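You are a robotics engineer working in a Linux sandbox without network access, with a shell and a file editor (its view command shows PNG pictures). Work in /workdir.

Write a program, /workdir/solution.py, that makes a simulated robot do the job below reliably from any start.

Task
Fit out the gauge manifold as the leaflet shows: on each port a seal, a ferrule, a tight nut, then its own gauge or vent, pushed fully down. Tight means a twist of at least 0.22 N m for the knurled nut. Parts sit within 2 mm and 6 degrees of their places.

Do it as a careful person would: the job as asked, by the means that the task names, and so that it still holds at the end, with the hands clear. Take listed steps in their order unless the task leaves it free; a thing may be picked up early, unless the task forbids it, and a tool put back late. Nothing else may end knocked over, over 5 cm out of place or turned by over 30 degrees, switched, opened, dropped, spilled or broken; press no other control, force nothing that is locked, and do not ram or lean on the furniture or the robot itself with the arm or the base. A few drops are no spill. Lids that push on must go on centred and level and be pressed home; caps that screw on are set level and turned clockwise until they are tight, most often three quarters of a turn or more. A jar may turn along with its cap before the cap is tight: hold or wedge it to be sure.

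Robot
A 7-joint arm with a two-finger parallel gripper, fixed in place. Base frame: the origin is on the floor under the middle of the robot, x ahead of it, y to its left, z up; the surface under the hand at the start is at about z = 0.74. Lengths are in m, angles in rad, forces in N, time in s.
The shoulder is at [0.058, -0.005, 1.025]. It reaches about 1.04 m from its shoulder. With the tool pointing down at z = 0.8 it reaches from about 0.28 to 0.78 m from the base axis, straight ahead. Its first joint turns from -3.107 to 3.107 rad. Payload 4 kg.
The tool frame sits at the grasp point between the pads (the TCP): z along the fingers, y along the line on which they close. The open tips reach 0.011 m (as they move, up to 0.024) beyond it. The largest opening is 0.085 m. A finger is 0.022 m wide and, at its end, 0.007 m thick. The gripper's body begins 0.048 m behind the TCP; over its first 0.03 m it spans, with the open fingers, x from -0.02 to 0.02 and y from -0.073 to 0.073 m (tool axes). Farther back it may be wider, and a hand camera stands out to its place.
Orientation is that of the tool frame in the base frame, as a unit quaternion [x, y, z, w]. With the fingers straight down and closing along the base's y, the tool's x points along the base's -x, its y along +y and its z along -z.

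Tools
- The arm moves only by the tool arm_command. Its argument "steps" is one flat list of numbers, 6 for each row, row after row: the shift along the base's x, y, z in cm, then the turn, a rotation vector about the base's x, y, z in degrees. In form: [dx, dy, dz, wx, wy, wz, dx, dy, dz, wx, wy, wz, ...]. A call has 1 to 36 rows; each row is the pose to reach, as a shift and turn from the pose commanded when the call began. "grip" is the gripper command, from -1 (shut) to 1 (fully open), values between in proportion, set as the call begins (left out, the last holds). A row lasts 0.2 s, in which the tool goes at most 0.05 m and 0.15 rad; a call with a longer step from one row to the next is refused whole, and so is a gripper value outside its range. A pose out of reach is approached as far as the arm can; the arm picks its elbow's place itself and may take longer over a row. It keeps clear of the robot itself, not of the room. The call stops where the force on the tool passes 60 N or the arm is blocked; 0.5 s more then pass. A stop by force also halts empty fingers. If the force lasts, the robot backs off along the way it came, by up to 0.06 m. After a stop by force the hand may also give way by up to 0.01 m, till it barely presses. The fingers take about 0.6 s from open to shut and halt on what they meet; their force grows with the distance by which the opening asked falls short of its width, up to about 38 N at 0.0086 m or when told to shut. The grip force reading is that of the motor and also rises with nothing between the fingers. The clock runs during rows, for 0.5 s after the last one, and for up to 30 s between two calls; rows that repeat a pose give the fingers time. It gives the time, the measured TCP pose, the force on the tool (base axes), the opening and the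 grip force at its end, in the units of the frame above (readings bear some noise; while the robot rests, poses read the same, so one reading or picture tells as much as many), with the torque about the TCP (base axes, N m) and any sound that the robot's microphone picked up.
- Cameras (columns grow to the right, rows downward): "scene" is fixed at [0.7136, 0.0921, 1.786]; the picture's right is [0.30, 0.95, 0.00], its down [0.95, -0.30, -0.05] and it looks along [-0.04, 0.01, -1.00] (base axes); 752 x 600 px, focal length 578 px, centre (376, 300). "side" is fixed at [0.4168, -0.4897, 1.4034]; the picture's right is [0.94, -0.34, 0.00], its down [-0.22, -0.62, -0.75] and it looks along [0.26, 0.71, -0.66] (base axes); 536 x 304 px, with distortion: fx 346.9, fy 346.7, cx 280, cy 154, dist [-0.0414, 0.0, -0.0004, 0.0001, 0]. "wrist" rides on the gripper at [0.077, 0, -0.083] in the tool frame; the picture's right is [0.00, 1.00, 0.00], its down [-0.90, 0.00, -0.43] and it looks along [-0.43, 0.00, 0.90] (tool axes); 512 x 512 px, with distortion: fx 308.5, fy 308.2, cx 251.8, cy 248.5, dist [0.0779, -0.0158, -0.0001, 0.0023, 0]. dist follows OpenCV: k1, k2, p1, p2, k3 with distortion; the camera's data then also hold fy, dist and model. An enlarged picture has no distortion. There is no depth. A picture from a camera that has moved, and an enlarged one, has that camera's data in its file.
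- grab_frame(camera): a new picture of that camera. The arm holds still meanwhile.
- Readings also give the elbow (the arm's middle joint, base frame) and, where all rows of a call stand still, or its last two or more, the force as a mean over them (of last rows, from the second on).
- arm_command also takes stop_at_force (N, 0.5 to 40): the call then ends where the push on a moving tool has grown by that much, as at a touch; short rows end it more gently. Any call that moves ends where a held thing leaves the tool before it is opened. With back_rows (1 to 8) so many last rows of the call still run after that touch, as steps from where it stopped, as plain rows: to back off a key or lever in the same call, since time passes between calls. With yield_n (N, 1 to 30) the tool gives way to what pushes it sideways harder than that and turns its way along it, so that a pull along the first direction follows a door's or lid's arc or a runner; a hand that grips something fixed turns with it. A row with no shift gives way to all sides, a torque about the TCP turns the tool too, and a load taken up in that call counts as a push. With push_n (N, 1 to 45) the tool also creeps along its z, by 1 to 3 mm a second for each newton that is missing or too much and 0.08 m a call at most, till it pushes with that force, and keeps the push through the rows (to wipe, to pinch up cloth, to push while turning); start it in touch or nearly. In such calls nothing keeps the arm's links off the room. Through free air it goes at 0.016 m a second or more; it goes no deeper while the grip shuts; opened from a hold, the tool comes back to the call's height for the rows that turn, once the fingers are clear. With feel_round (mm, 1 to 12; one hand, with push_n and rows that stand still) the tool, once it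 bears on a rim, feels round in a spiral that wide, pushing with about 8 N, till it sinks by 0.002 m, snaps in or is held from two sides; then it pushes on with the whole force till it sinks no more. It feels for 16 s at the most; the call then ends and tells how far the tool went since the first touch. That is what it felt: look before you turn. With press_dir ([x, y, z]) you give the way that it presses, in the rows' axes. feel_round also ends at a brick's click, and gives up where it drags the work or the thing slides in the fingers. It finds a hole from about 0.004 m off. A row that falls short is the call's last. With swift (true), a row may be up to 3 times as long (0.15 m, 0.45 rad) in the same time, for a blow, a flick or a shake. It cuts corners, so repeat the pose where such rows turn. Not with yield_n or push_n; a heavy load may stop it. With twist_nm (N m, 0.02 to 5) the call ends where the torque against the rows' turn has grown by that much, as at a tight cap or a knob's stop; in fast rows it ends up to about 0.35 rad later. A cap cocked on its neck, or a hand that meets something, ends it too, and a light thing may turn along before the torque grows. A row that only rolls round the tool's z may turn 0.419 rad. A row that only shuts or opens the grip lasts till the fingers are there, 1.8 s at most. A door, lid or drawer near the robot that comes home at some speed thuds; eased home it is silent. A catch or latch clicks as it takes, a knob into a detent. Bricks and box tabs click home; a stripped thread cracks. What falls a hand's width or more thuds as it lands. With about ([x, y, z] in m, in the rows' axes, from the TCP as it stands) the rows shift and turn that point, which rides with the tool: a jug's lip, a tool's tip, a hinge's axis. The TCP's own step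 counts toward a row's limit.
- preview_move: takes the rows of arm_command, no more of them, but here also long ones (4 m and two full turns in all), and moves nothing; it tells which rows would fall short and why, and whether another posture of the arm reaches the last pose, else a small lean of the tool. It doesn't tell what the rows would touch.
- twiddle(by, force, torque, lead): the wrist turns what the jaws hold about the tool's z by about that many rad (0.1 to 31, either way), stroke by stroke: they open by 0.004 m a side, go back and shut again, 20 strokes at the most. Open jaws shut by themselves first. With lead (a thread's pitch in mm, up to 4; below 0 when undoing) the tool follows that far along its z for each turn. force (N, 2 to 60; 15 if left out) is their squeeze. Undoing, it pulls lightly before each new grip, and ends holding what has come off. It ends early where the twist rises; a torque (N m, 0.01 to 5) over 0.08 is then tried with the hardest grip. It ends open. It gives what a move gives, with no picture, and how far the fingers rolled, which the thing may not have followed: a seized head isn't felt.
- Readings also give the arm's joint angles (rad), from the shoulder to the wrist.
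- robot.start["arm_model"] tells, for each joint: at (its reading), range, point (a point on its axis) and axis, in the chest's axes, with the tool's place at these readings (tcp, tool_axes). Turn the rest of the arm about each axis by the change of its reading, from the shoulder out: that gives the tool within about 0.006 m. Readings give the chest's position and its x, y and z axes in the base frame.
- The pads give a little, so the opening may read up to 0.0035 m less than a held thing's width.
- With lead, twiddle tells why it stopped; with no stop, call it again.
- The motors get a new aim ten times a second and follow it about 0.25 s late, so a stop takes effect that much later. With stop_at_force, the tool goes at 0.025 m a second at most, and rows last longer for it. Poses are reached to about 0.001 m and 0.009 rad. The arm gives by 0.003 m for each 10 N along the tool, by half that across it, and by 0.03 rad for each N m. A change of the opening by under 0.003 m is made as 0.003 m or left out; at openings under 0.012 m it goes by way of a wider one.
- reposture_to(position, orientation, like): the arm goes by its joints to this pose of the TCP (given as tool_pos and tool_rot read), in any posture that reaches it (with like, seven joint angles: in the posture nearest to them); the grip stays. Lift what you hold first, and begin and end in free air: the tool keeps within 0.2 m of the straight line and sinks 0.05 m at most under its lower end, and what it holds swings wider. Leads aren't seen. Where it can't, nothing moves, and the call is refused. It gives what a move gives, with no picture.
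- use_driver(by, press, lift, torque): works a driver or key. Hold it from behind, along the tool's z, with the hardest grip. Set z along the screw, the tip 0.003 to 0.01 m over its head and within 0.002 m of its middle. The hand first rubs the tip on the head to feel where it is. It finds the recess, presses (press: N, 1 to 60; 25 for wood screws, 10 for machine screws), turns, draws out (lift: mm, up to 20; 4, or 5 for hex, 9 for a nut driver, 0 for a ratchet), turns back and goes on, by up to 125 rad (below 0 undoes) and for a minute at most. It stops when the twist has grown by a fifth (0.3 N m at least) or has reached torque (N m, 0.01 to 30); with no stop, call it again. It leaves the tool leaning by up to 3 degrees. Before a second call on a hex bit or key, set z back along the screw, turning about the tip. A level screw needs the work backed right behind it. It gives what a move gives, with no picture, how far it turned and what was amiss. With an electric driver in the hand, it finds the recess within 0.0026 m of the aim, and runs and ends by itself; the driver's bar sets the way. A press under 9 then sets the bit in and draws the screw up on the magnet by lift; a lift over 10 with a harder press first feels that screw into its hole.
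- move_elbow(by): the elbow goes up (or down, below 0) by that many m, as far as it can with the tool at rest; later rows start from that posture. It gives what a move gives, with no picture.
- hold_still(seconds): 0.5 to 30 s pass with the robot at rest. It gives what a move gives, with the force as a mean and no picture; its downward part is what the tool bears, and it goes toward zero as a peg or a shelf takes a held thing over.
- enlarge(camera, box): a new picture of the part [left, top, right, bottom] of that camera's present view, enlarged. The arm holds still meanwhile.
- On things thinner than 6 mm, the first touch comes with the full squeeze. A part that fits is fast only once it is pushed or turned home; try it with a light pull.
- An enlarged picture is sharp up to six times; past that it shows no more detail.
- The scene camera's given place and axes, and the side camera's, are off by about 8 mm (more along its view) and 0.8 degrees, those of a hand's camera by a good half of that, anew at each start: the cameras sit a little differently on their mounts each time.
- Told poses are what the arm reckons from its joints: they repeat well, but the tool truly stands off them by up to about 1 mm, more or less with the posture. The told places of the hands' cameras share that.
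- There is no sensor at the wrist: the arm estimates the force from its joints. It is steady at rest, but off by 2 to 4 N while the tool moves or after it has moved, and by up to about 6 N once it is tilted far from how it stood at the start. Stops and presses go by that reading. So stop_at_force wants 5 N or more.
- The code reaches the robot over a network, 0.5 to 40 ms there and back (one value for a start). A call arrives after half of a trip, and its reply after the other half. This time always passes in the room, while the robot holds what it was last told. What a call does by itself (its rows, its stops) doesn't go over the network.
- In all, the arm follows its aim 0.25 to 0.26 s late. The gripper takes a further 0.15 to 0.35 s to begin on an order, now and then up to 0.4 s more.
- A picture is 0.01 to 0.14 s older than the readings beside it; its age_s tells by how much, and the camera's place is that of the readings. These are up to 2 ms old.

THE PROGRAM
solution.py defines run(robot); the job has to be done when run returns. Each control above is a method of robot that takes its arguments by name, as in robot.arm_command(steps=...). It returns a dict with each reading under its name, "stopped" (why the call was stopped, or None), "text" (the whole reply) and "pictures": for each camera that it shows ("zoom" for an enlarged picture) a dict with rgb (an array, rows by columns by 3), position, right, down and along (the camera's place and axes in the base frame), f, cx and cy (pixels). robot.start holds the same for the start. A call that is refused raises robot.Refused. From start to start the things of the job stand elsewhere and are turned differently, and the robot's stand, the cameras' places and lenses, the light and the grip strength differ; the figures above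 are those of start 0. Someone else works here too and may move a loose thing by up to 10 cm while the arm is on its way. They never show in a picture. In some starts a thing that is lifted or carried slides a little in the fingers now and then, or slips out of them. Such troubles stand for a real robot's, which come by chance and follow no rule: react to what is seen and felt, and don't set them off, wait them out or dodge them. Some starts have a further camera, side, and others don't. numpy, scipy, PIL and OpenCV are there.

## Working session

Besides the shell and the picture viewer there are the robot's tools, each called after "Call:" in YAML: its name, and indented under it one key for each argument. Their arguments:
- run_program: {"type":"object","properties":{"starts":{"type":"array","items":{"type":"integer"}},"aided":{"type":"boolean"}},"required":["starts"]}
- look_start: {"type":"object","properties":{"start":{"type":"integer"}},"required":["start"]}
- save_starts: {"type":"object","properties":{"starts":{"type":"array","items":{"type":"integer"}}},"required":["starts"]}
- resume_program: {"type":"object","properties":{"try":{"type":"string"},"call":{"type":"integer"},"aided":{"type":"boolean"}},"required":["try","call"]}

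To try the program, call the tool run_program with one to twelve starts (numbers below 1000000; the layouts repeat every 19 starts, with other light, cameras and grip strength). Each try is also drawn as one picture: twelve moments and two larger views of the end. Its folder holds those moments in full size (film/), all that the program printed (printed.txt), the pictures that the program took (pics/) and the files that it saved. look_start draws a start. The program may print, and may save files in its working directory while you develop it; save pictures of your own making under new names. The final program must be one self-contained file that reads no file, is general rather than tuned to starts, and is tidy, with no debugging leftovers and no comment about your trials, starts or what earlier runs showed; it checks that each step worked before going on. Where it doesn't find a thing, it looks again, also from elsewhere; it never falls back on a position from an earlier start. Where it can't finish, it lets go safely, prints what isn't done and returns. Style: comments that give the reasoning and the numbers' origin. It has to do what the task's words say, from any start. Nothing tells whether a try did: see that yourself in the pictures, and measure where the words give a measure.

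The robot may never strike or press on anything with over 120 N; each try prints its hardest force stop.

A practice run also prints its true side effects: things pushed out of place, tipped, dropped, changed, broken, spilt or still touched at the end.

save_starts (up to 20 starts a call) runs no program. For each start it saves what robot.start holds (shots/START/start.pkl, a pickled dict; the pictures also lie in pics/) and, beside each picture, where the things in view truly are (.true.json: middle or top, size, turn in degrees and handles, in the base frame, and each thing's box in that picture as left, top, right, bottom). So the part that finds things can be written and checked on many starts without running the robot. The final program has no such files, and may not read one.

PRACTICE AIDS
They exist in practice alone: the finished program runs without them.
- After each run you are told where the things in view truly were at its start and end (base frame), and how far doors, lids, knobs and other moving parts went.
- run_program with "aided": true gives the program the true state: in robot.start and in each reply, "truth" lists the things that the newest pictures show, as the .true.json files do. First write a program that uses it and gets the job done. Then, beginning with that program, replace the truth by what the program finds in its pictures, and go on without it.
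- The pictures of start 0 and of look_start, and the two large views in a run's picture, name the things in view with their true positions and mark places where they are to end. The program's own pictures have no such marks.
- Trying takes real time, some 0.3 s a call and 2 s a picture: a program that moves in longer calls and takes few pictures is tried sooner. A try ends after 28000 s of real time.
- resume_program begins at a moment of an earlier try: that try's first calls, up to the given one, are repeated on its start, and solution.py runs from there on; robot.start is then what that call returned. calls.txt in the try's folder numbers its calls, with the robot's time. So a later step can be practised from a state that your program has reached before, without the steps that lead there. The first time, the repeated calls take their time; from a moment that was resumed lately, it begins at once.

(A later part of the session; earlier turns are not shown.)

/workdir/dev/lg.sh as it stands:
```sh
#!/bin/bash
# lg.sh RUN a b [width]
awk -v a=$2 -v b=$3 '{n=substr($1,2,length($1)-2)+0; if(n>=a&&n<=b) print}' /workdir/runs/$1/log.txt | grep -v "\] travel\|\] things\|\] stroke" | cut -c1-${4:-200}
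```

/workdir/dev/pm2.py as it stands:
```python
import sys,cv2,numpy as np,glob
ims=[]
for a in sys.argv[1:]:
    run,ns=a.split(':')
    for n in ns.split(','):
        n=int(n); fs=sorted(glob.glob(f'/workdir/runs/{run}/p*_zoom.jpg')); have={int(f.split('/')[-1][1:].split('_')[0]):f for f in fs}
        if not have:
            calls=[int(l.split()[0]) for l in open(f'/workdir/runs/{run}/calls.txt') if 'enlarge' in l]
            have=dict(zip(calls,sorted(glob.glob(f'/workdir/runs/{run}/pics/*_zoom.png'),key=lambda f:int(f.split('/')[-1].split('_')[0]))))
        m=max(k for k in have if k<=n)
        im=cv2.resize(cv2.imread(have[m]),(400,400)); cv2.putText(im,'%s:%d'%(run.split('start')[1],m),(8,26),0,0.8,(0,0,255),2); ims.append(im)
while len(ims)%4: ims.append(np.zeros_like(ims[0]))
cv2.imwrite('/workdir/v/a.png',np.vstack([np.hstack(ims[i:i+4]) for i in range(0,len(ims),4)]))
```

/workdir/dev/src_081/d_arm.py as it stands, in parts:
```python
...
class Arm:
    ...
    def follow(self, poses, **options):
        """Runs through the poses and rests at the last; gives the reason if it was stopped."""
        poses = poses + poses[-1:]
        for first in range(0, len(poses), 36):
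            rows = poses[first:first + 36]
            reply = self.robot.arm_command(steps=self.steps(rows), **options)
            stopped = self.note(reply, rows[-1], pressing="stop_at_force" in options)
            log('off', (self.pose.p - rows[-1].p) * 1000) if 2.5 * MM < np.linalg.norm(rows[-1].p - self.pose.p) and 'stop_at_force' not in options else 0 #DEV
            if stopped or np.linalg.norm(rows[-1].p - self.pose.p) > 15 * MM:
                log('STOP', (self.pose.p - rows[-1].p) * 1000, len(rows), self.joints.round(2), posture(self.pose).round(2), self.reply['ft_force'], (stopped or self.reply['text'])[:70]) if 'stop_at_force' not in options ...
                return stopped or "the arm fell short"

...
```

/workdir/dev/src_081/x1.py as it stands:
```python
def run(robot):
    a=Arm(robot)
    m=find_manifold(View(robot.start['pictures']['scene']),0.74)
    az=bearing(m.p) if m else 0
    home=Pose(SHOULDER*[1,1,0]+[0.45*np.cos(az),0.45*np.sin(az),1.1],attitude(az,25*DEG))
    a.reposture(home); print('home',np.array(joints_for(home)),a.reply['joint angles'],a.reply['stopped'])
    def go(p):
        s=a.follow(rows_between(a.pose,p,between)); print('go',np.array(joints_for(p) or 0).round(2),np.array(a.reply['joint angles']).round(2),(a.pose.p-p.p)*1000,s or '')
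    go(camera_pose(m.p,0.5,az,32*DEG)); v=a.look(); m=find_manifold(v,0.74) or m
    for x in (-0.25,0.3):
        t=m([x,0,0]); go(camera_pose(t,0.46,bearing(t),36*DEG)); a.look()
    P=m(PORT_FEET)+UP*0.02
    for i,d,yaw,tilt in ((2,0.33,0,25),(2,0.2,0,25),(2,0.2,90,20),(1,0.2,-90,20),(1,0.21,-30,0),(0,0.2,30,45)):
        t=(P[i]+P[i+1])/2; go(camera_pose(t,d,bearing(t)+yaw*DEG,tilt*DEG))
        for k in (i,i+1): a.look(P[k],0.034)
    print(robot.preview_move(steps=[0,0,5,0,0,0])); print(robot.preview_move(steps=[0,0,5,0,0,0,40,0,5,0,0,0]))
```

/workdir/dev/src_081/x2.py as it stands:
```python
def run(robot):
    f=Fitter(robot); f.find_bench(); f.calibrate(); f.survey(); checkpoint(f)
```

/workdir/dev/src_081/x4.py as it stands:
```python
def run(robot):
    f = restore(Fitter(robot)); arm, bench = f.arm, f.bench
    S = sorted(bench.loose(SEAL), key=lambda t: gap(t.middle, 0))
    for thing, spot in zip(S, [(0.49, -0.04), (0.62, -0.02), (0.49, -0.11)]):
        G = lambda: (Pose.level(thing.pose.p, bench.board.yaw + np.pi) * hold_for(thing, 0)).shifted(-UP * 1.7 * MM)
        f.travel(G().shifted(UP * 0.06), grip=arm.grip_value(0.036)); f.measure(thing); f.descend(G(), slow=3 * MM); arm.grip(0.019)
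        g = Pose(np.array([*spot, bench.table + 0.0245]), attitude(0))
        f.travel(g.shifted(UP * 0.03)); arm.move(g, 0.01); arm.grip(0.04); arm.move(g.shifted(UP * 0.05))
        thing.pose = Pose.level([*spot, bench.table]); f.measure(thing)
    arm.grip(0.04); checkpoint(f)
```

Call:
resume_program:
  try: "081_start1044"
  call: 409

```text
start 1044: the program ran to its end; ended at 730 s after 0 calls; force stops 1, the hardest at 60 N; side effects: none; picture: runs/084_start1044/film.png
truly, at the start (base frame, m): rubber seal middle [0.701, -0.187, 0.757], turned -102.0 degrees; brass ferrule middle [0.516, 0.282, 0.745], turned 55.0 degrees; thermal gauge middle [0.877, 0.398, 0.794], turned 172.0 degrees; rubber seal middle [0.713, -0.129, 0.757], turned -102.0 degrees; brass ferrule middle [0.473, 0.198, 0.745], turned 87.0 degrees; thermocouple gauge middle [0.717, 0.548, 0.793], turned -31.0 degrees; rubber seal middle [0.642, -0.175, 0.757], turned -102.0 degrees; brass ferrule middle [0.484, 0.392, 0.745], turned 139.0 degrees; cold cathode gauge middle [0.564, 0.197, 0.795], turned -106.0 degrees; rubber seal middle [0.655, -0.117, 0.757], turned -102.0 degrees; brass ferrule middle [0.805, 0.418, 0.745], turned 121.0 degrees; vent fitting middle [0.722, 0.137, 0.786], turned -58.0 degrees; knurled nut middle [0.579, 0.106, 0.749], turned 151.0 degrees; knurled nut middle [0.791, -0.284, 0.749], turned 143.0 degrees; knurled nut middle [0.567, -0.133, 0.749], turned 129.0 degrees; knurled nut middle [0.507, 0.058, 0.749], turned 46.0 degrees
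truly, at the end (base frame, m): rubber seal middle [0.685, 0.07, 0.811], turned -112.0 degrees; brass ferrule middle [0.685, 0.15, 0.818], turned 66.0 degrees; thermal gauge middle [0.877, 0.398, 0.794], turned 172.0 degrees; rubber seal middle [0.685, 0.15, 0.811], turned -121.0 degrees; brass ferrule middle [0.685, 0.07, 0.818], turned 76.0 degrees; thermocouple gauge middle [0.717, 0.548, 0.793], turned -31.0 degrees; rubber seal middle [0.685, -0.01, 0.81], turned -103.0 degrees; brass ferrule middle [0.685, -0.01, 0.817], turned 128.0 degrees; cold cathode gauge middle [0.564, 0.197, 0.795], turned -106.0 degrees; rubber seal middle [0.685, 0.23, 0.811], turned 86.0 degrees; brass ferrule middle [0.685, 0.23, 0.818], turned 91.0 degrees; vent fitting middle [0.724, 0.134, 0.786], turned -59.0 degrees; knurled nut middle [0.458, 0.38, 0.749], turned 147.0 degrees; knurled nut middle [0.791, -0.284, 0.749], turned 143.0 degrees; knurled nut middle [0.685, -0.01, 0.817], turned 103.0 degrees; knurled nut middle [0.507, 0.058, 0.749], turned 46.0 degrees
730.0 None [0.4388, 0.3127, 0.9738] [1.1, -0.3, -0.5] 0.0
```

```bash
cd /workdir; cat solution.py | head -5
```

```text
def run(robot):
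    s = robot.start
    print(s["time_s"], s["stopped"], s["tool_pos"], s["ft_force"], s["width"])
```

Call:
resume_program:
  try: "081_start1044"
  call: 347

```text
start 1044: the program ran to its end; ended at 545 s after 0 calls; force stops 1, the hardest at 60 N; side effects: none; picture: runs/085_start1044/film.png
truly, at the start (base frame, m): rubber seal middle [0.701, -0.187, 0.757], turned -102.0 degrees; brass ferrule middle [0.516, 0.282, 0.745], turned 55.0 degrees; thermal gauge middle [0.877, 0.398, 0.794], turned 172.0 degrees; rubber seal middle [0.713, -0.129, 0.757], turned -102.0 degrees; brass ferrule middle [0.473, 0.198, 0.745], turned 87.0 degrees; thermocouple gauge middle [0.717, 0.548, 0.793], turned -31.0 degrees; rubber seal middle [0.642, -0.175, 0.757], turned -102.0 degrees; brass ferrule middle [0.484, 0.392, 0.745], turned 139.0 degrees; cold cathode gauge middle [0.564, 0.197, 0.795], turned -106.0 degrees; rubber seal middle [0.655, -0.117, 0.757], turned -102.0 degrees; brass ferrule middle [0.805, 0.418, 0.745], turned 121.0 degrees; vent fitting middle [0.722, 0.137, 0.786], turned -58.0 degrees; knurled nut middle [0.579, 0.106, 0.749], turned 151.0 degrees; knurled nut middle [0.791, -0.284, 0.749], turned 143.0 degrees; knurled nut middle [0.567, -0.133, 0.749], turned 129.0 degrees; knurled nut middle [0.507, 0.058, 0.749], turned 46.0 degrees
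truly, at the end (base frame, m): rubber seal middle [0.685, 0.07, 0.811], turned -112.0 degrees; brass ferrule middle [0.685, 0.15, 0.818], turned 66.0 degrees; thermal gauge middle [0.877, 0.398, 0.794], turned 172.0 degrees; rubber seal middle [0.685, 0.15, 0.811], turned -121.0 degrees; brass ferrule middle [0.685, 0.07, 0.818], turned 76.0 degrees; thermocouple gauge middle [0.717, 0.548, 0.793], turned -31.0 degrees; rubber seal middle [0.685, -0.01, 0.81], turned -103.0 degrees; brass ferrule middle [0.685, -0.01, 0.817], turned 128.0 degrees; cold cathode gauge middle [0.564, 0.197, 0.795], turned -106.0 degrees; rubber seal middle [0.685, 0.23, 0.811], turned 86.0 degrees; brass ferrule middle [0.685, 0.23, 0.818], turned 91.0 degrees; vent fitting middle [0.724, 0.134, 0.786], turned -59.0 degrees; knurled nut middle [0.556, 0.124, 0.761], turned -131.0 degrees; knurled nut middle [0.791, -0.284, 0.749], turned 143.0 degrees; knurled nut middle [0.685, -0.01, 0.817], turned 103.0 degrees; knurled nut middle [0.507, 0.058, 0.749], turned 46.0 degrees
544.8 None [0.5181, 0.1151, 0.8886] [2.2, -0.2, -0.6] 0.0487
```

Call:
resume_program:
  try: "081_start1044"
  call: 189

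```text
start 1044: the program ran to its end; ended at 310 s after 0 calls; force stops 1, the hardest at 60 N; side effects: none; picture: runs/086_start1044/film.png
truly, at the start (base frame, m): rubber seal middle [0.701, -0.187, 0.757], turned -102.0 degrees; brass ferrule middle [0.516, 0.282, 0.745], turned 55.0 degrees; thermal gauge middle [0.877, 0.398, 0.794], turned 172.0 degrees; rubber seal middle [0.713, -0.129, 0.757], turned -102.0 degrees; brass ferrule middle [0.473, 0.198, 0.745], turned 87.0 degrees; thermocouple gauge middle [0.717, 0.548, 0.793], turned -31.0 degrees; rubber seal middle [0.642, -0.175, 0.757], turned -102.0 degrees; brass ferrule middle [0.484, 0.392, 0.745], turned 139.0 degrees; cold cathode gauge middle [0.564, 0.197, 0.795], turned -106.0 degrees; rubber seal middle [0.655, -0.117, 0.757], turned -102.0 degrees; brass ferrule middle [0.805, 0.418, 0.745], turned 121.0 degrees; vent fitting middle [0.722, 0.137, 0.786], turned -58.0 degrees; knurled nut middle [0.579, 0.106, 0.749], turned 151.0 degrees; knurled nut middle [0.791, -0.284, 0.749], turned 143.0 degrees; knurled nut middle [0.567, -0.133, 0.749], turned 129.0 degrees; knurled nut middle [0.507, 0.058, 0.749], turned 46.0 degrees
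truly, at the end (base frame, m): rubber seal middle [0.685, 0.07, 0.811], turned -112.0 degrees; brass ferrule middle [0.685, 0.15, 0.818], turned 66.0 degrees; thermal gauge middle [0.877, 0.398, 0.794], turned 172.0 degrees; rubber seal middle [0.685, 0.15, 0.811], turned -121.0 degrees; brass ferrule middle [0.685, 0.07, 0.818], turned 76.0 degrees; thermocouple gauge middle [0.717, 0.548, 0.793], turned -31.0 degrees; rubber seal middle [0.685, -0.01, 0.811], turned -103.0 degrees; brass ferrule middle [0.685, -0.01, 0.818], turned 128.0 degrees; cold cathode gauge middle [0.564, 0.197, 0.795], turned -106.0 degrees; rubber seal middle [0.685, 0.23, 0.811], turned 86.0 degrees; brass ferrule middle [0.685, 0.23, 0.818], turned 91.0 degrees; vent fitting middle [0.724, 0.134, 0.786], turned -59.0 degrees; knurled nut middle [0.579, 0.106, 0.749], turned 151.0 degrees; knurled nut middle [0.791, -0.284, 0.749], turned 143.0 degrees; knurled nut middle [0.567, -0.133, 0.749], turned 129.0 degrees; knurled nut middle [0.507, 0.058, 0.749], turned 46.0 degrees
309.9 None [0.7217, 0.1373, 0.9098] [-0.4, 0.7, -0.8] 0.0499
```

```bash
cd /workdir; cp solution.py dev/probe.py; cp dev/solution_081.py solution.py
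```

```text
(no output)
```

```bash
cd /workdir; cat > solution.py <<'E'
def run(robot):
    s = robot.start
    print(s["time_s"], s["stopped"], s["tool_pos"], s["ft_force"], s["width"])
    print(s["text"][:600])
E
awk '{printf "%s:%s(%s) ", $1, $4, $2} END {print ""}' runs/081_start1044/calls.txt | sed 's/arm_command/a/g; s/enlarge/E/g' | tr ' ' '\n' | sed -n 1,190p | tr '\n' ' '
```

```text
1:reposture_to(8.3) 2:E(8.4) 3:a(10.6) 4:E(10.6) 5:E(10.6) 6:a(12.4) 7:E(12.4) 8:E(12.5) 9:a(16.0) 10:E(16.0) 11:E(16.1) 12:a(22.4) 13:E(22.4) 14:E(22.5) 15:a(25.2) 16:E(25.2) 17:E(25.3) 18:a(28.8) 19:E(28.9) 20:E(28.9) 21:a(38.4) 22:a(43.9) 23:a(46.0) 24:a(47.6) 25:a(50.3) 26:E(50.3) 27:E(50.4) 28:a(52.6) 29:E(52.6) 30:a(55.1) 31:E(55.2) 32:a(61.2) 33:E(61.3) 34:a(63.9) 35:E(63.9) 36:a(68.0) 37:E(68.0) 38:a(72.2) 39:E(72.2) 40:a(74.9) 41:E(74.9) 42:a(80.8) 43:E(80.8) 44:a(83.4) 45:E(83.4) 46:a(86.2) 47:a(87.3) 48:a(89.4) 49:a(91.5) 50:E(91.5) 51:E(91.6) 52:a(93.6) 53:a(97.0) 54:a(98.1) 55:a(99.2) 56:a(101.1) 57:a(102.9) 58:E(102.9) 59:a(105.2) 60:E(105.2) 61:a(107.6) 62:E(107.6) 63:a(110.4) 64:a(111.5) 65:a(113.7) 66:a(116.1) 67:E(116.1) 68:E(116.2) 69:a(118.2) 70:a(121.6) 71:a(122.7) 72:a(123.8) 73:a(125.8) 74:a(127.5) 75:E(127.5) 76:a(130.2) 77:E(130.2) 78:a(132.8) 79:E(132.8) 80:a(135.6) 81:a(136.9) 82:a(139.1) 83:a(141.7) 84:E(141.7) 85:E(141.8) 86:a(143.8) 87:a(147.2) 88:a(148.3) 89:a(149.4) 90:a(151.3) 91:a(153.3) 92:E(153.3) 93:a(156.0) 94:E(156.1) 95:a(158.4) 96:E(158.4) 97:a(161.2) 98:a(162.6) 99:a(164.7) 100:a(167.5) 101:E(167.5) 102:E(167.6) 103:a(169.7) 104:a(173.0) 105:a(174.1) 106:a(174.9) 107:a(176.8) 108:a(178.6) 109:E(178.6) 110:a(181.5) 111:E(181.5) 112:a(184.9) 113:E(184.9) 114:a(187.7) 115:a(188.8) 116:a(191.1) 117:a(194.5) 118:E(194.6) 119:E(195.0) 120:a(197.1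) 121:a(201.2) 122:a(202.3) 123:a(203.5) 124:a(205.4) 125:a(207.4) 126:E(207.4) 127:a(210.3) 128:E(210.3) 129:a(213.1) 130:E(213.2) 131:a(215.9) 132:a(217.1) 133:a(219.4) 134:a(221.6) 135:E(221.6) 136:E(222.1) 137:a(224.2) 138:a(228.3) 139:a(229.4) 140:a(230.9) 141:a(232.9) 142:a(234.8) 143:E(234.8) 144:a(238.4) 145:E(238.4) 146:a(241.7) 147:E(241.7) 148:a(244.5) 149:a(245.6) 150:a(248.0) 151:a(250.0) 152:E(250.0) 153:E(250.5) 154:a(252.5) 155:a(256.6) 156:a(258.2) 157:a(259.1) 158:a(261.1) 159:a(262.8) 160:E(262.8) 161:a(265.7) 162:E(265.7) 163:a(268.6) 164:E(268.6) 165:a(271.4) 166:a(272.5) 167:a(274.8) 168:a(277.0) 169:E(277.0) 170:E(277.5) 171:a(279.5) 172:a(283.7) 173:a(285.2) 174:a(286.1) 175:a(288.1) 176:a(290.2) 177:E(290.2) 178:a(293.1) 179:E(293.2) 180:a(295.4) 181:E(295.4) 182:a(298.0) 183:E(298.0) 184:a(301.5) 185:E(301.5) 186:a(305.9) 187:a(307.0) 188:a(308.7) 189:a(309.9) 190:a(311.6) 
```

Call:
resume_program:
  try: "081_start1044"
  call: 188

```text
start 1044: the program ran to its end; ended at 309 s after 0 calls; force stops 1, the hardest at 60 N; side effects: none; picture: runs/087_start1044/film.png
truly, at the start (base frame, m): rubber seal middle [0.701, -0.187, 0.757], turned -102.0 degrees; brass ferrule middle [0.516, 0.282, 0.745], turned 55.0 degrees; thermal gauge middle [0.877, 0.398, 0.794], turned 172.0 degrees; rubber seal middle [0.713, -0.129, 0.757], turned -102.0 degrees; brass ferrule middle [0.473, 0.198, 0.745], turned 87.0 degrees; thermocouple gauge middle [0.717, 0.548, 0.793], turned -31.0 degrees; rubber seal middle [0.642, -0.175, 0.757], turned -102.0 degrees; brass ferrule middle [0.484, 0.392, 0.745], turned 139.0 degrees; cold cathode gauge middle [0.564, 0.197, 0.795], turned -106.0 degrees; rubber seal middle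 [0.655, -0.117, 0.757], turned -102.0 degrees; brass ferrule middle [0.805, 0.418, 0.745], turned 121.0 degrees; vent fitting middle [0.722, 0.137, 0.786], turned -58.0 degrees; knurled nut middle [0.579, 0.106, 0.749], turned 151.0 degrees; knurled nut middle [0.791, -0.284, 0.749], turned 143.0 degrees; knurled nut middle [0.567, -0.133, 0.749], turned 129.0 degrees; knurled nut middle [0.507, 0.058, 0.749], turned 46.0 degrees
truly, at the end (base frame, m): rubber seal middle [0.685, 0.07, 0.811], turned -112.0 degrees; brass ferrule middle [0.685, 0.15, 0.818], turned 66.0 degrees; thermal gauge middle [0.877, 0.398, 0.794], turned 172.0 degrees; rubber seal middle [0.685, 0.15, 0.811], turned -121.0 degrees; brass ferrule middle [0.685, 0.07, 0.818], turned 76.0 degrees; thermocouple gauge middle [0.717, 0.548, 0.793], turned -31.0 degrees; rubber seal middle [0.685, -0.01, 0.811], turned -103.0 degrees; brass ferrule middle [0.685, -0.01, 0.818], turned 128.0 degrees; cold cathode gauge middle [0.564, 0.197, 0.795], turned -106.0 degrees; rubber seal middle [0.685, 0.23, 0.811], turned 86.0 degrees; brass ferrule middle [0.685, 0.23, 0.818], turned 91.0 degrees; vent fitting middle [0.724, 0.134, 0.786], turned -59.0 degrees; knurled nut middle [0.579, 0.106, 0.749], turned 151.0 degrees; knurled nut middle [0.791, -0.284, 0.749], turned 143.0 degrees; knurled nut middle [0.567, -0.133, 0.749], turned 129.0 degrees; knurled nut middle [0.507, 0.058, 0.749], turned 46.0 degrees
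308.7 stopped in row 6: the held thing left the tool; the commanded pose is now the measured one [0.7215, 0.1373, 0.9102] [-0.1, 0.3, -1.3] 0.0252
time_s: 308.7
tool_pos: [0.7215, 0.1373, 0.9102]
tool_rot: [0.996, 0.089, 0.001, 0.001]
ft_force: [-0.1, 0.3, -1.3]
moment: [0.09, 0.07, -0.09]
width: 0.0252
gripper_force: 0.0
joint angles: [0.168, 1.04, -0.136, 0.599, 0.119, 1.506, -0.066]
elbow: [0.418, 0.0551, 1.239]
joints allow a turn about the tool's z of: [3.142, -3.316]
chest position: [0.0001, -0.0003, 1.0247]
chest axes: [[1.0, 0.0, 0.0], [0.0, 1.0, 0.0], [0.0, 0.0, 1.0]]
stops so far: 1, the hardest at 60 N
stopped in row 6: the held thing left the tool; the commanded pose is now the measured one
```

Call:
resume_program:
  try: "081_start1044"
  call: 187

```text
start 1044: the program ran to its end; ended at 307 s after 0 calls; force stops 1, the hardest at 60 N; side effects: vm vent is still touched; picture: runs/088_start1044/film.png
truly, at the start (base frame, m): rubber seal middle [0.701, -0.187, 0.757], turned -102.0 degrees; brass ferrule middle [0.516, 0.282, 0.745], turned 55.0 degrees; thermal gauge middle [0.877, 0.398, 0.794], turned 172.0 degrees; rubber seal middle [0.713, -0.129, 0.757], turned -102.0 degrees; brass ferrule middle [0.473, 0.198, 0.745], turned 87.0 degrees; thermocouple gauge middle [0.717, 0.548, 0.793], turned -31.0 degrees; rubber seal middle [0.642, -0.175, 0.757], turned -102.0 degrees; brass ferrule middle [0.484, 0.392, 0.745], turned 139.0 degrees; cold cathode gauge middle [0.564, 0.197, 0.795], turned -106.0 degrees; rubber seal middle [0.655, -0.117, 0.757], turned -102.0 degrees; brass ferrule middle [0.805, 0.418, 0.745], turned 121.0 degrees; vent fitting middle [0.722, 0.137, 0.786], turned -58.0 degrees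; knurled nut middle [0.579, 0.106, 0.749], turned 151.0 degrees; knurled nut middle [0.791, -0.284, 0.749], turned 143.0 degrees; knurled nut middle [0.567, -0.133, 0.749], turned 129.0 degrees; knurled nut middle [0.507, 0.058, 0.749], turned 46.0 degrees
truly, at the end (base frame, m): rubber seal middle [0.685, 0.07, 0.811], turned -112.0 degrees; brass ferrule middle [0.685, 0.15, 0.818], turned 66.0 degrees; thermal gauge middle [0.877, 0.398, 0.794], turned 172.0 degrees; rubber seal middle [0.685, 0.15, 0.811], turned -121.0 degrees; brass ferrule middle [0.685, 0.07, 0.818], turned 76.0 degrees; thermocouple gauge middle [0.717, 0.548, 0.793], turned -31.0 degrees; rubber seal middle [0.685, -0.01, 0.811], turned -103.0 degrees; brass ferrule middle [0.685, -0.01, 0.818], turned 128.0 degrees; cold cathode gauge middle [0.564, 0.197, 0.795], turned -106.0 degrees; rubber seal middle [0.685, 0.23, 0.811], turned 86.0 degrees; brass ferrule middle [0.685, 0.23, 0.818], turned 91.0 degrees; vent fitting middle [0.722, 0.137, 0.786], turned -58.0 degrees; knurled nut middle [0.579, 0.106, 0.749], turned 151.0 degrees; knurled nut middle [0.791, -0.284, 0.749], turned 143.0 degrees; knurled nut middle [0.567, -0.133, 0.749], turned 129.0 degrees; knurled nut middle [0.507, 0.058, 0.749], turned 46.0 degrees
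307.0 None [0.7227, 0.1371, 0.8372] [-0.3, 0.7, 0.2] 0.0339
time_s: 307.0
tool_pos: [0.7227, 0.1371, 0.8372]
tool_rot: [0.996, 0.089, 0.001, 0.0]
ft_force: [-0.3, 0.7, 0.2]
mean force: [-0.22, 0.71, -0.03]
moment: [-0.05, -0.09, -0.23]
width: 0.0339
gripper_force: 23.4
joint angles: [0.159, 1.086, -0.14, 0.733, 0.127, 1.325, -0.079]
elbow: [0.4281, 0.0542, 1.222]
joints allow a turn about the tool's z of: [3.316, -3.316]
chest position: [0.0001, -0.0003, 1.0247]
chest axes: [[1.0, 0.0, 0.0], [0.0, 1.0, 0.0], [0.0, 0.0, 1.0]]
stops so far: 1, the hardest at 60 N
```

```bash
cd /workdir; cp solution.py dev/probe.py; cp dev/solution_081.py solution.py; grep -rl "stops so far" runs/*/log.txt 2>/dev/null | head
```

```text
(no output)
```

```bash
cd /workdir; python3 - <<'E'
a=[l.split() for l in open('runs/081_start1044/calls.txt')]
b=[l.split() for l in open('runs/083_start1044/calls.txt')]
ta=tb=0
for i in range(190):
    da,db=float(a[i][1])-ta,float(b[i][1])-tb; ta,tb=float(a[i][1]),float(b[i][1])
    if abs(da-db)>0.25 or a[i][3]!=b[i][3]: print(i+1,a[i][3],round(da,1),b[i][3],round(db,1))
E
dev/lg.sh 083_start1044 0 60 170 | head -50
```

```text
12 arm_command 6.3 arm_command 6.6
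42 arm_command 5.9 enlarge 0.5
43 enlarge 0.0 arm_command 5.5
44 arm_command 2.6 enlarge 0.0
45 enlarge 0.0 arm_command 2.7
46 arm_command 2.8 enlarge 0.0
47 arm_command 1.1 arm_command 3.0
48 arm_command 2.1 arm_command 1.3
50 enlarge 0.0 arm_command 2.0
52 arm_command 2.0 enlarge 0.1
53 arm_command 3.4 arm_command 2.1
54 arm_command 1.1 arm_command 3.3
55 arm_command 1.1 arm_command 1.5
56 arm_command 1.9 arm_command 1.1
58 enlarge 0.0 arm_command 1.8
59 arm_command 2.3 enlarge 0.0
60 enlarge 0.0 arm_command 2.4
61 arm_command 2.4 enlarge 0.1
62 enlarge 0.0 arm_command 2.4
63 arm_command 2.8 enlarge 0.0
64 arm_command 1.1 arm_command 2.8
65 arm_command 2.2 arm_command 1.3
67 enlarge 0.0 arm_command 2.4
69 arm_command 2.0 enlarge 0.1
70 arm_command 3.4 arm_command 2.1
71 arm_command 1.1 arm_command 3.3
73 arm_command 2.0 arm_command 1.1
74 arm_command 1.7 arm_command 2.0
75 enlarge 0.0 arm_command 1.7
76 arm_command 2.7 enlarge 0.0
77 enlarge 0.0 arm_command 2.7
78 arm_command 2.6 enlarge 0.0
79 enlarge 0.0 arm_command 2.6
80 arm_command 2.8 enlarge 0.0
81 arm_command 1.3 arm_command 2.8
82 arm_command 2.2 arm_command 1.1
83 arm_command 2.6 arm_command 2.1
84 enlarge 0.0 arm_command 2.7
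86 arm_command 2.0 enlarge 0.1
87 arm_command 3.4 arm_command 2.0
88 arm_command 1.1 arm_command 3.3
89 arm_command 1.1 arm_command 1.5
90 arm_command 1.9 arm_command 1.1
92 enlarge 0.0 arm_command 2.2
93 arm_command 2.7 enlarge 0.0
94 enlarge 0.1 arm_command 2.9
95 arm_command 2.3 enlarge 0.0
96 enlarge 0.0 arm_command 2.4
97 arm_command 2.8 enlarge 0.0
98 arm_command 1.4 arm_command 2.8
99 arm_command 2.1 arm_command 1.3
100 arm_command 2.8 arm_command 2.2
101 enlarge 0.0 arm_command 2.8
103 arm_command 2.1 enlarge 0.1
104 arm_command 3.3 arm_command 1.7
105 arm_command 1.1 arm_command 3.4
106 arm_command 0.8 arm_command 1.1
107 arm_command 1.9 arm_command 1.1
109 enlarge 0.0 arm_command 1.7
110 arm_command 2.9 enlarge 0.1
111 enlarge 0.0 arm_command 2.4
112 arm_command 3.4 enlarge 0.0
113 enlarge 0.0 arm_command 3.0
114 arm_command 2.8 enlarge 0.0
115 arm_command 1.1 arm_command 2.8
116 arm_command 2.3 arm_command 1.6
117 arm_command 3.4 arm_command 2.3
118 enlarge 0.1 arm_command 2.7
119 enlarge 0.4 enlarge 0.0
120 arm_command 2.1 enlarge 0.5
121 arm_command 4.1 arm_command 2.1
122 arm_command 1.1 arm_command 4.1
123 arm_command 1.2 arm_command 1.5
124 arm_command 1.9 arm_command 1.2
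126 enlarge 0.0 arm_command 2.0
127 arm_command 2.9 enlarge 0.0
128 enlarge 0.0 arm_command 3.1
129 arm_command 2.8 enlarge 0.0
130 enlarge 0.1 arm_command 3.1
131 arm_command 2.7 enlarge 0.0
132 arm_command 1.2 arm_command 2.8
133 arm_command 2.3 arm_command 1.1
135 enlarge 0.0 arm_command 2.9
136 enlarge 0.5 enlarge 0.0
137 arm_command 2.1 enlarge 0.6
138 arm_command 4.1 arm_command 2.1
139 arm_command 1.1 arm_command 4.1
140 arm_command 1.5 arm_command 2.1
143 enlarge 0.0 arm_command 1.7
144 arm_command 3.6 enlarge 0.1
145 enlarge 0.0 arm_command 4.3
146 arm_command 3.3 enlarge 0.0
147 enlarge 0.0 arm_command 3.4
148 arm_command 2.8 enlarge 0.0
149 arm_command 1.1 arm_command 3.0
150 arm_command 2.4 arm_command 1.1
151 arm_command 2.0 arm_command 2.3
152 enlarge 0.0 arm_command 2.7
153 enlarge 0.5 enlarge 0.0
154 arm_command 2.0 enlarge 0.5
155 arm_command 4.1 arm_command 2.1
156 arm_command 1.6 arm_command 4.1
157 arm_command 0.9 arm_command 2.2
159 arm_command 1.7 arm_command 2.0
160 enlarge 0.0 arm_command 1.9
161 arm_command 2.9 enlarge 0.0
162 enlarge 0.0 arm_command 2.9
163 arm_command 2.9 enlarge 0.1
164 enlarge 0.0 arm_command 3.2
165 arm_command 2.8 enlarge 0.0
166 arm_command 1.1 arm_command 2.8
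167 arm_command 2.3 arm_command 1.3
169 enlarge 0.0 arm_command 2.2
170 enlarge 0.5 enlarge 0.0
171 arm_command 2.0 enlarge 0.6
172 arm_command 4.2 arm_command 1.6
173 arm_command 1.5 arm_command 4.1
174 arm_command 0.9 arm_command 1.4
175 arm_command 2.0 arm_command 1.2
177 enlarge 0.0 arm_command 2.1
178 arm_command 2.9 enlarge 0.1
179 enlarge 0.1 arm_command 3.0
180 arm_command 2.2 enlarge 0.0
181 enlarge 0.0 arm_command 3.3
182 arm_command 2.6 enlarge 0.0
183 enlarge 0.0 arm_command 4.4
184 arm_command 3.5 arm_command 1.2
185 enlarge 0.0 arm_command 2.3
186 arm_command 4.4 arm_command 2.9
187 arm_command 1.1 enlarge 0.0
188 arm_command 1.7 arm_command 2.6
189 arm_command 1.2 arm_command 4.9
190 arm_command 1.7 arm_command 1.4
[22] descend [-0.1803  0.3915  6.0641] [-2.2  0.6  8. ] 
[24] touch 0.06413
[24] cal [   0.8     2.72    0.95    4.85    1.39    0.88  685.08  110.4   740.06 1566.49] miss [-0.  -0.   0.   0.  -0.2  0.1 -0.1  0.   0.1  0.   0.   0.1 -0.   0.  -0.
[27] ridges [(78, -0.29), (168, 2.39)]
[31] rack 1.197 [0.6946 0.4093 0.7401]
[31] leaflet 0.8316 [0.8718 0.1392 0.7401] -104.7
[42] confirm thermocouple gauge [0.7173 0.5486 0.7926] True [(array([0.7177, 0.5487, 0.7401]), 3.15)]
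[42] search [] []
[42] ===== seal 0
[42] plan seal [ 0.6419 -0.1738  0.7571] tilt 0 higher 0 room 9.568 23.18 cost 0.3808
[44] plan seal [ 0.6431 -0.175   0.7571] tilt 0 higher 0 room 9.568 23.18 cost 0.1279
[46] measure seal [ 0.6424 -0.1751  0.7551] [-0.6875 -0.1094  0.    ] 2.689 
[47] descend [ 0.3688 -0.2891 -0.3559] [0.6 2.  0.1] 
[48] grip 0.0133 23 [1.3 1.9 0.5]
[51] hold seal w 0.0133 [-0.47 -0.79  0.  ] 4.16 | [-0.54 -0.79  0.  ] pitch 1.797 4.965 tilt -0.1026 TRUE [-0.4 -0.4 -0.7] tilt 0
[52] port 0 port [ 0.7875 -0.3125  0.    ] 4.727
[54] descend [0.203  0.3061 0.4117] [-0.7  0.6  0. ] 
[59] seal 1 0
[59] inspect seal [0. 0. 0.]
[59] ===== seal 1
[59] plan seal [ 0.7019 -0.1863  0.7571] tilt 0 higher 0 room 9.568 23.86 cost 0.2052
```

```bash
cd /workdir; cat > dev/probe.py <<'E'
def run(robot):
    s = robot.start
    print(s["time_s"], s["stopped"], s["tool_pos"], s["ft_force"], s["width"], [l for l in s["text"].splitlines() if "stop" in l])
E
cp dev/probe.py solution.py
```

```text
(no output)
```

Call:
resume_program:
  try: "081_start1044"
  call: 108

```text
start 1044: the program ran to its end; ended at 179 s after 0 calls; force stops 1, the hardest at 60 N; side effects: none; picture: runs/089_start1044/film.png
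truly, at the start (base frame, m): rubber seal middle [0.701, -0.187, 0.757], turned -102.0 degrees; brass ferrule middle [0.516, 0.282, 0.745], turned 55.0 degrees; thermal gauge middle [0.877, 0.398, 0.794], turned 172.0 degrees; rubber seal middle [0.713, -0.129, 0.757], turned -102.0 degrees; brass ferrule middle [0.473, 0.198, 0.745], turned 87.0 degrees; thermocouple gauge middle [0.717, 0.548, 0.793], turned -31.0 degrees; rubber seal middle [0.642, -0.175, 0.757], turned -102.0 degrees; brass ferrule middle [0.484, 0.392, 0.745], turned 139.0 degrees; cold cathode gauge middle [0.564, 0.197, 0.795], turned -106.0 degrees; rubber seal middle [0.655, -0.117, 0.757], turned -102.0 degrees; brass ferrule middle [0.805, 0.418, 0.745], turned 121.0 degrees; vent fitting middle [0.722, 0.137, 0.786], turned -58.0 degrees; knurled nut middle [0.579, 0.106, 0.749], turned 151.0 degrees; knurled nut middle [0.791, -0.284, 0.749], turned 143.0 degrees; knurled nut middle [0.567, -0.133, 0.749], turned 129.0 degrees; knurled nut middle [0.507, 0.058, 0.749], turned 46.0 degrees
truly, at the end (base frame, m): rubber seal middle [0.685, 0.07, 0.811], turned -112.0 degrees; brass ferrule middle [0.516, 0.282, 0.745], turned 55.0 degrees; thermal gauge middle [0.877, 0.398, 0.794], turned 172.0 degrees; rubber seal middle [0.685, 0.15, 0.811], turned -121.0 degrees; brass ferrule middle [0.473, 0.198, 0.745], turned 87.0 degrees; thermocouple gauge middle [0.717, 0.548, 0.793], turned -31.0 degrees; rubber seal middle [0.685, -0.01, 0.811], turned -103.0 degrees; brass ferrule middle [0.484, 0.392, 0.745], turned 139.0 degrees; cold cathode gauge middle [0.564, 0.197, 0.795], turned -106.0 degrees; rubber seal middle [0.685, 0.23, 0.811], turned 86.0 degrees; brass ferrule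 middle [0.805, 0.418, 0.745], turned 121.0 degrees; vent fitting middle [0.722, 0.137, 0.786], turned -58.0 degrees; knurled nut middle [0.579, 0.106, 0.749], turned 151.0 degrees; knurled nut middle [0.791, -0.284, 0.749], turned 143.0 degrees; knurled nut middle [0.567, -0.133, 0.749], turned 129.0 degrees; knurled nut middle [0.507, 0.058, 0.749], turned 46.0 degrees
178.6 None [0.6609, 0.2209, 0.8982] [0.4, -0.1, -1.0] 0.0165 ['stops so far: 1, the hardest at 60 N']
```

```bash
cd /workdir; cat > solution.py <<'E'
def run(robot):
    print(robot.start["text"][:700])
E
python3 dev/pm2.py 081_start1044:96,101,102,109
```

```text
(no output)
```

Call:
resume_program:
  try: "081_start1044"
  call: 106

```text
start 1044: the program ran to its end; ended at 175 s after 0 calls; force stops 1, the hardest at 60 N; side effects: none; picture: runs/090_start1044/film.png
truly, at the start (base frame, m): rubber seal middle [0.701, -0.187, 0.757], turned -102.0 degrees; brass ferrule middle [0.516, 0.282, 0.745], turned 55.0 degrees; thermal gauge middle [0.877, 0.398, 0.794], turned 172.0 degrees; rubber seal middle [0.713, -0.129, 0.757], turned -102.0 degrees; brass ferrule middle [0.473, 0.198, 0.745], turned 87.0 degrees; thermocouple gauge middle [0.717, 0.548, 0.793], turned -31.0 degrees; rubber seal middle [0.642, -0.175, 0.757], turned -102.0 degrees; brass ferrule middle [0.484, 0.392, 0.745], turned 139.0 degrees; cold cathode gauge middle [0.564, 0.197, 0.795], turned -106.0 degrees; rubber seal middle [0.655, -0.117, 0.757], turned -102.0 degrees; brass ferrule middle [0.805, 0.418, 0.745], turned 121.0 degrees; vent fitting middle [0.722, 0.137, 0.786], turned -58.0 degrees; knurled nut middle [0.579, 0.106, 0.749], turned 151.0 degrees; knurled nut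 middle [0.791, -0.284, 0.749], turned 143.0 degrees; knurled nut middle [0.567, -0.133, 0.749], turned 129.0 degrees; knurled nut middle [0.507, 0.058, 0.749], turned 46.0 degrees
truly, at the end (base frame, m): rubber seal middle [0.685, 0.07, 0.811], turned -112.0 degrees; brass ferrule middle [0.516, 0.282, 0.745], turned 55.0 degrees; thermal gauge middle [0.877, 0.398, 0.794], turned 172.0 degrees; rubber seal middle [0.685, 0.15, 0.811], turned -121.0 degrees; brass ferrule middle [0.473, 0.198, 0.745], turned 87.0 degrees; thermocouple gauge middle [0.717, 0.548, 0.793], turned -31.0 degrees; rubber seal middle [0.685, -0.01, 0.811], turned -103.0 degrees; brass ferrule middle [0.484, 0.392, 0.745], turned 139.0 degrees; cold cathode gauge middle [0.564, 0.197, 0.795], turned -106.0 degrees; rubber seal middle [0.683, 0.23, 0.813], turned 85.0 degrees; brass ferrule middle [0.805, 0.418, 0.745], turned 121.0 degrees; vent fitting middle [0.722, 0.137, 0.786], turned -58.0 degrees; knurled nut middle [0.579, 0.106, 0.749], turned 151.0 degrees; knurled nut middle [0.791, -0.284, 0.749], turned 143.0 degrees; knurled nut middle [0.567, -0.133, 0.749], turned 129.0 degrees; knurled nut middle [0.507, 0.058, 0.749], turned 46.0 degrees
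time_s: 174.9
tool_pos: [0.6857, 0.2307, 0.8473]
tool_rot: [0.966, 0.259, -0.017, 0.003]
ft_force: [0.6, 1.8, -0.3]
mean force: [0.96, 1.36, 15.58]
moment: [-0.12, 0.1, -0.06]
width: 0.0365
gripper_force: 0.0
joint angles: [0.23, 1.114, -0.424, 0.698, 0.382, 1.417, 0.021]
elbow: [0.4281, 0.0802, 1.213]
joints allow a turn about the tool's z of: [3.316, -3.142]
chest position: [0.0001, -0.0003, 1.0247]
chest axes: [[1.0, 0.0, 0.0], [0.0, 1.0, 0.0], [0.0, 0.0, 1.0]]
stops so far: 1, the hardest at 60 N
stopped in row 1: the force on the tool passed its limit at 60 N (the readings are from after the stop); the commanded pose is now the measured one
```

View /workdir/v/a.png

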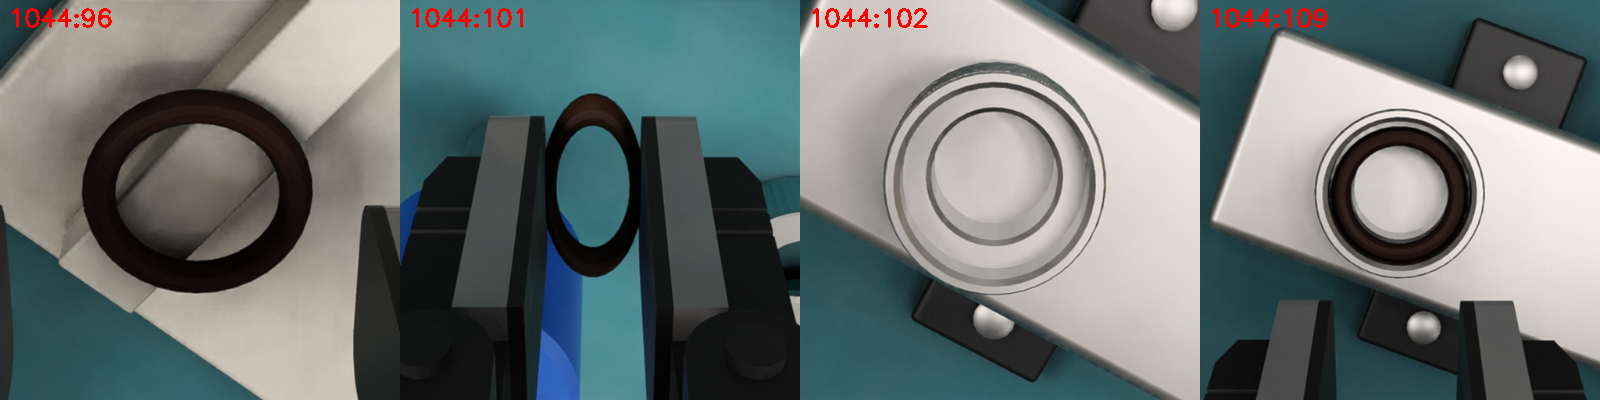

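```bash
cd /workdir; cp dev/solution_081.py solution.py; ls dev dev/src; grep -n "def shut_width" -A8 dev/src/e_plan.py; grep -n "def open_width" -A8 dev/src/e_plan.py; grep -n "SEAL" dev/src/e_plan.py; cat dev/t45.py; for f in dev/src/x1.py dev/src/x2.py dev/src/x3.py dev/src/x4.py dev/src/x5.py; do [ -f $f ] && { echo == $f; grep -n -i "seal\|grip" $f | head -12; }; done
```

```text
dev:
b.sh
ba0.py
base0.py
base1.py
build.sh
cal.pkl
calls.py
cat.py
drops.py
ds.py
e1.py
e10.py
e2.py
e3.py
e4.py
e5.py
e6.py
e7.py
e8.py
e9.py
ed.py
final.py
fixed.pkl
hand.py
holds.py
lg.sh
lib.py
mont.py
pm.py
pm2.py
pm3.py
pm4.py
probe.py
prof.py
q.py
r.sh
sim.py
sim2.py
sim3.py
solution_064.py
solution_080.py
solution_081.py
src
src_026
src_029
src_034
src_035
src_036
src_038
src_039
src_051
src_053
src_055
src_058
src_062
src_064
src_069
src_077
src_080
src_081
strays.pkl
sum.py
t1.py
t10.py
t11.py
t12.py
t13.py
t14.py
t15.py
t16.py
t17.py
t18.py
t19.py
t2.py
t20.py
t21.py
t22.py
t23.py
t24.py
t25.py
t26.py
t27.py
t28.py
t29.py
t3.py
t30.py
t31.py
t32.py
t33.py
t34.py
t35.py
t36.py
t37.py
t38.py
t39.py
t4.py
t40.py
t41.py
t42.py
t43.py
t44.py
t45.py
t5.py
t6.py
t7.py
t8.py
t9.py
unused.py
vis0.py

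dev/src:
a_head.py
b_vision.py
c_world.py
d_arm.py
e_plan.py
f_job.py
rec.py
x1.py
x10.py
x11.py
x12.py
x13.py
x14.py
x15.py
x16.py
x17.py
x18.py
x19.py
x2.py
x20.py
x21.py
x22.py
x23.py
x24.py
x25.py
x3.py
x4.py
x5.py
x6.py
x7.py
x8.py
x9.py
14:def shut_width(shape):
15-    """The opening with the part in the fingers. The rubber seal holds only as a slim oval."""
16-    return 12.8 * MM if shape is SEAL else 2 * shape.radius
17-
18-
19-def open_width(shape):
20-    return 2 * shape.radius + (8 if shape in RINGS else 16) * MM
21-
22-
19:def open_width(shape):
20-    return 2 * shape.radius + (8 if shape in RINGS else 16) * MM
21-
22-
23-def straight_rise(shape):
24-    """How far the hand goes straight up or down at a part: a gauge's stem is 35 mm in its port."""
25-    return (22 if shape in RINGS else 45) * MM
26-
27-
16:    return 12.8 * MM if shape is SEAL else 2 * shape.radius
36:    low = {SEAL: -2.2 if 0 < abs(tilt) < 35 * DEG else -0.8, FERRULE: 4, NUT: 3}[shape] * MM + higher
74:    on_ridge = shape is SEAL and not thing.askew and bench.on_board(at.p) and at.p[2] > bench.table + RIDGE_TOP / 2
127:    heights = {SEAL: [0], FERRULE: (0, 2.8), NUT: (0, 4.5, 10)}.get(shape, [0] if things[0].upright else (0, 4.5))
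import sys; sys.path.insert(0,'dev')
from drops import *
from scipy.spatial.transform import Rotation
rows=[]
for f in sorted(glob.glob(f'runs/{sys.argv[1]}_start*/log.txt')):
    run=f.split('/')[1]
    try: R=light(run)
    except Exception: continue
    put=None
    for l in open(f):
        n=int(l[1:l.index(']')]) if l.startswith('[') and l[1:l.index(']')].isdigit() else None
        if '] hold seal' in l: put=n; hold=l; desc=None
        if put and '] descend' in l: desc=n; dl=l
        if 'TROUBLE' in l: put=None
        if '] inspect seal' in l and put and desc:
            ok=bool(re.search(r'\[0\. 0\. 0\.\]',l)); put=None
            def seal(j):
                p=np.array(R[desc][2]['tool_pos'])
                T=[t for t in R[j][2].get('truth') or [] if t['name'].startswith('rubber seal') and np.linalg.norm(np.array(t['centre'])-p)<0.04]
                return T[0] if T else None
            rows.append((run,desc,ok,[seal(j) for j in (desc,desc+1,desc+2,desc+3,n)],[R[j][2] for j in (desc,desc+1,desc+2)],dl))
if __name__=='__main__':
  for run,desc,ok,T,O,dl in rows:
    if ok and len(sys.argv)<3: continue
    Rm=Rotation.from_quat(O[0]['tool_rot']).as_matrix(); p=np.array(O[0]['tool_pos'])
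    print(run,desc,ok,'tilt %.0f'%np.degrees(np.arccos(-Rm[2,2])),'w',[o['width'] for o in O],[o['gripper_force'] for o in O],dl.split('descend')[1][:26],[t and (((np.array(t['centre'])-p)@Rm*1000).round(1).tolist(),t.get('tilt')) for t in T])
== dev/src/x1.py
== dev/src/x2.py
== dev/src/x3.py
1:def seal_cycle(f, thing, d, w, spin=0, tilt=0, lift=0.03):
6:    arm.move(goal().shifted(UP * 0.03), grip=arm.grip_value(0.036)); f.measure(thing)
10:    arm.grip(w * MM); hold = thing.pose.inverse() * arm.pose; w1 = arm.width
15:    p, s = fit_shape(view, SEAL, part, [slide(ahead, 0.7 * MM, 6), slide(across, 0.5 * MM, 2), swing(across, 4 * DEG, 6)], st)
16:    dbg(view, SEAL, p, st)
17:    print('d', d, 'w', w, 'spin', spin, 'tilt', tilt, '| zerr %.1f w %.1f %.1f F %.1f' % (err[2] * 1000, w1 * 1000, arm.width * 1000, arm.reply['gripper_force']), (part.local(p(UP * .002)) * 1000).round(1)[:2], 'pitch %.0f score %.1f' % (np.degrees(np.arcsin(p.axis @ ahead)), s), REC.n)
18:    arm.move(g.shifted(UP * 1.2 * MM), 0.008); arm.grip(0.036); arm.move(g.shifted(UP * 0.03), 0.015)
21:    S = sorted(bench.loose(SEAL), key=lambda t: gap(t.middle, 0))
24:        for c in combos: seal_cycle(f, thing, *c)
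== dev/src/x4.py
3:    S = sorted(bench.loose(SEAL), key=lambda t: gap(t.middle, 0))
6:        f.travel(G().shifted(UP * 0.06), grip=arm.grip_value(0.036)); f.measure(thing); f.descend(G(), slow=3 * MM); arm.grip(0.019)
8:        f.travel(g.shifted(UP * 0.03)); arm.move(g, 0.01); arm.grip(0.04); arm.move(g.shifted(UP * 0.05))
10:    arm.grip(0.04); checkpoint(f)
== dev/src/x5.py
9:    arm.move(goal().shifted(UP * 0.04), grip=arm.grip_value(0.036))
10:    view = arm.look(thing.pose.p, 0.04); found = find_rings(view, SEAL, bench.table, thing.pose.p, 0.03, 0.5)
13:    arm.move(g.shifted(UP * 0.02), grip=arm.grip_value(opening))
16:    arm.grip(w * MM); hold = thing.pose.inverse() * arm.pose; w1 = arm.width; F1 = arm.reply['ft_force'][2]; G1 = arm.reply['gripper_force']
21:    p, s = fit_shape(view, SEAL, part, [slide(ahead, 0.7 * MM, 6), slide(across, 0.5 * MM, 3), swing(across, 4 * DEG, 6)], st)
22:    dbg(view, SEAL, p, st)
23:    print(mode, 'w', w, 'tilt', tilt, 'dz', dz, '| zerr %.1f Fz %.0f %.0f w %.1f %.1f F %.1f %.1f' % (err[2] * 1000, F0, F1, w1 * 1000, arm.width * 1000, G1, arm.reply['gripper_force']), (part.local(p(UP * .002)) * 1000).round(1)[:2], 'pitch %.0f score %.1f' % (np.degrees(np.arcsin(p.axis @ ahead)), s), REC.n)
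24:    arm.move(g.shifted(UP * 1.5 * MM), 0.008); arm.grip(opening); arm.move(g.shifted(UP * 0.03), 0.015)
27:    S = [t for t in bench.loose(SEAL) if t.pose.p[2] < 0.745]
```

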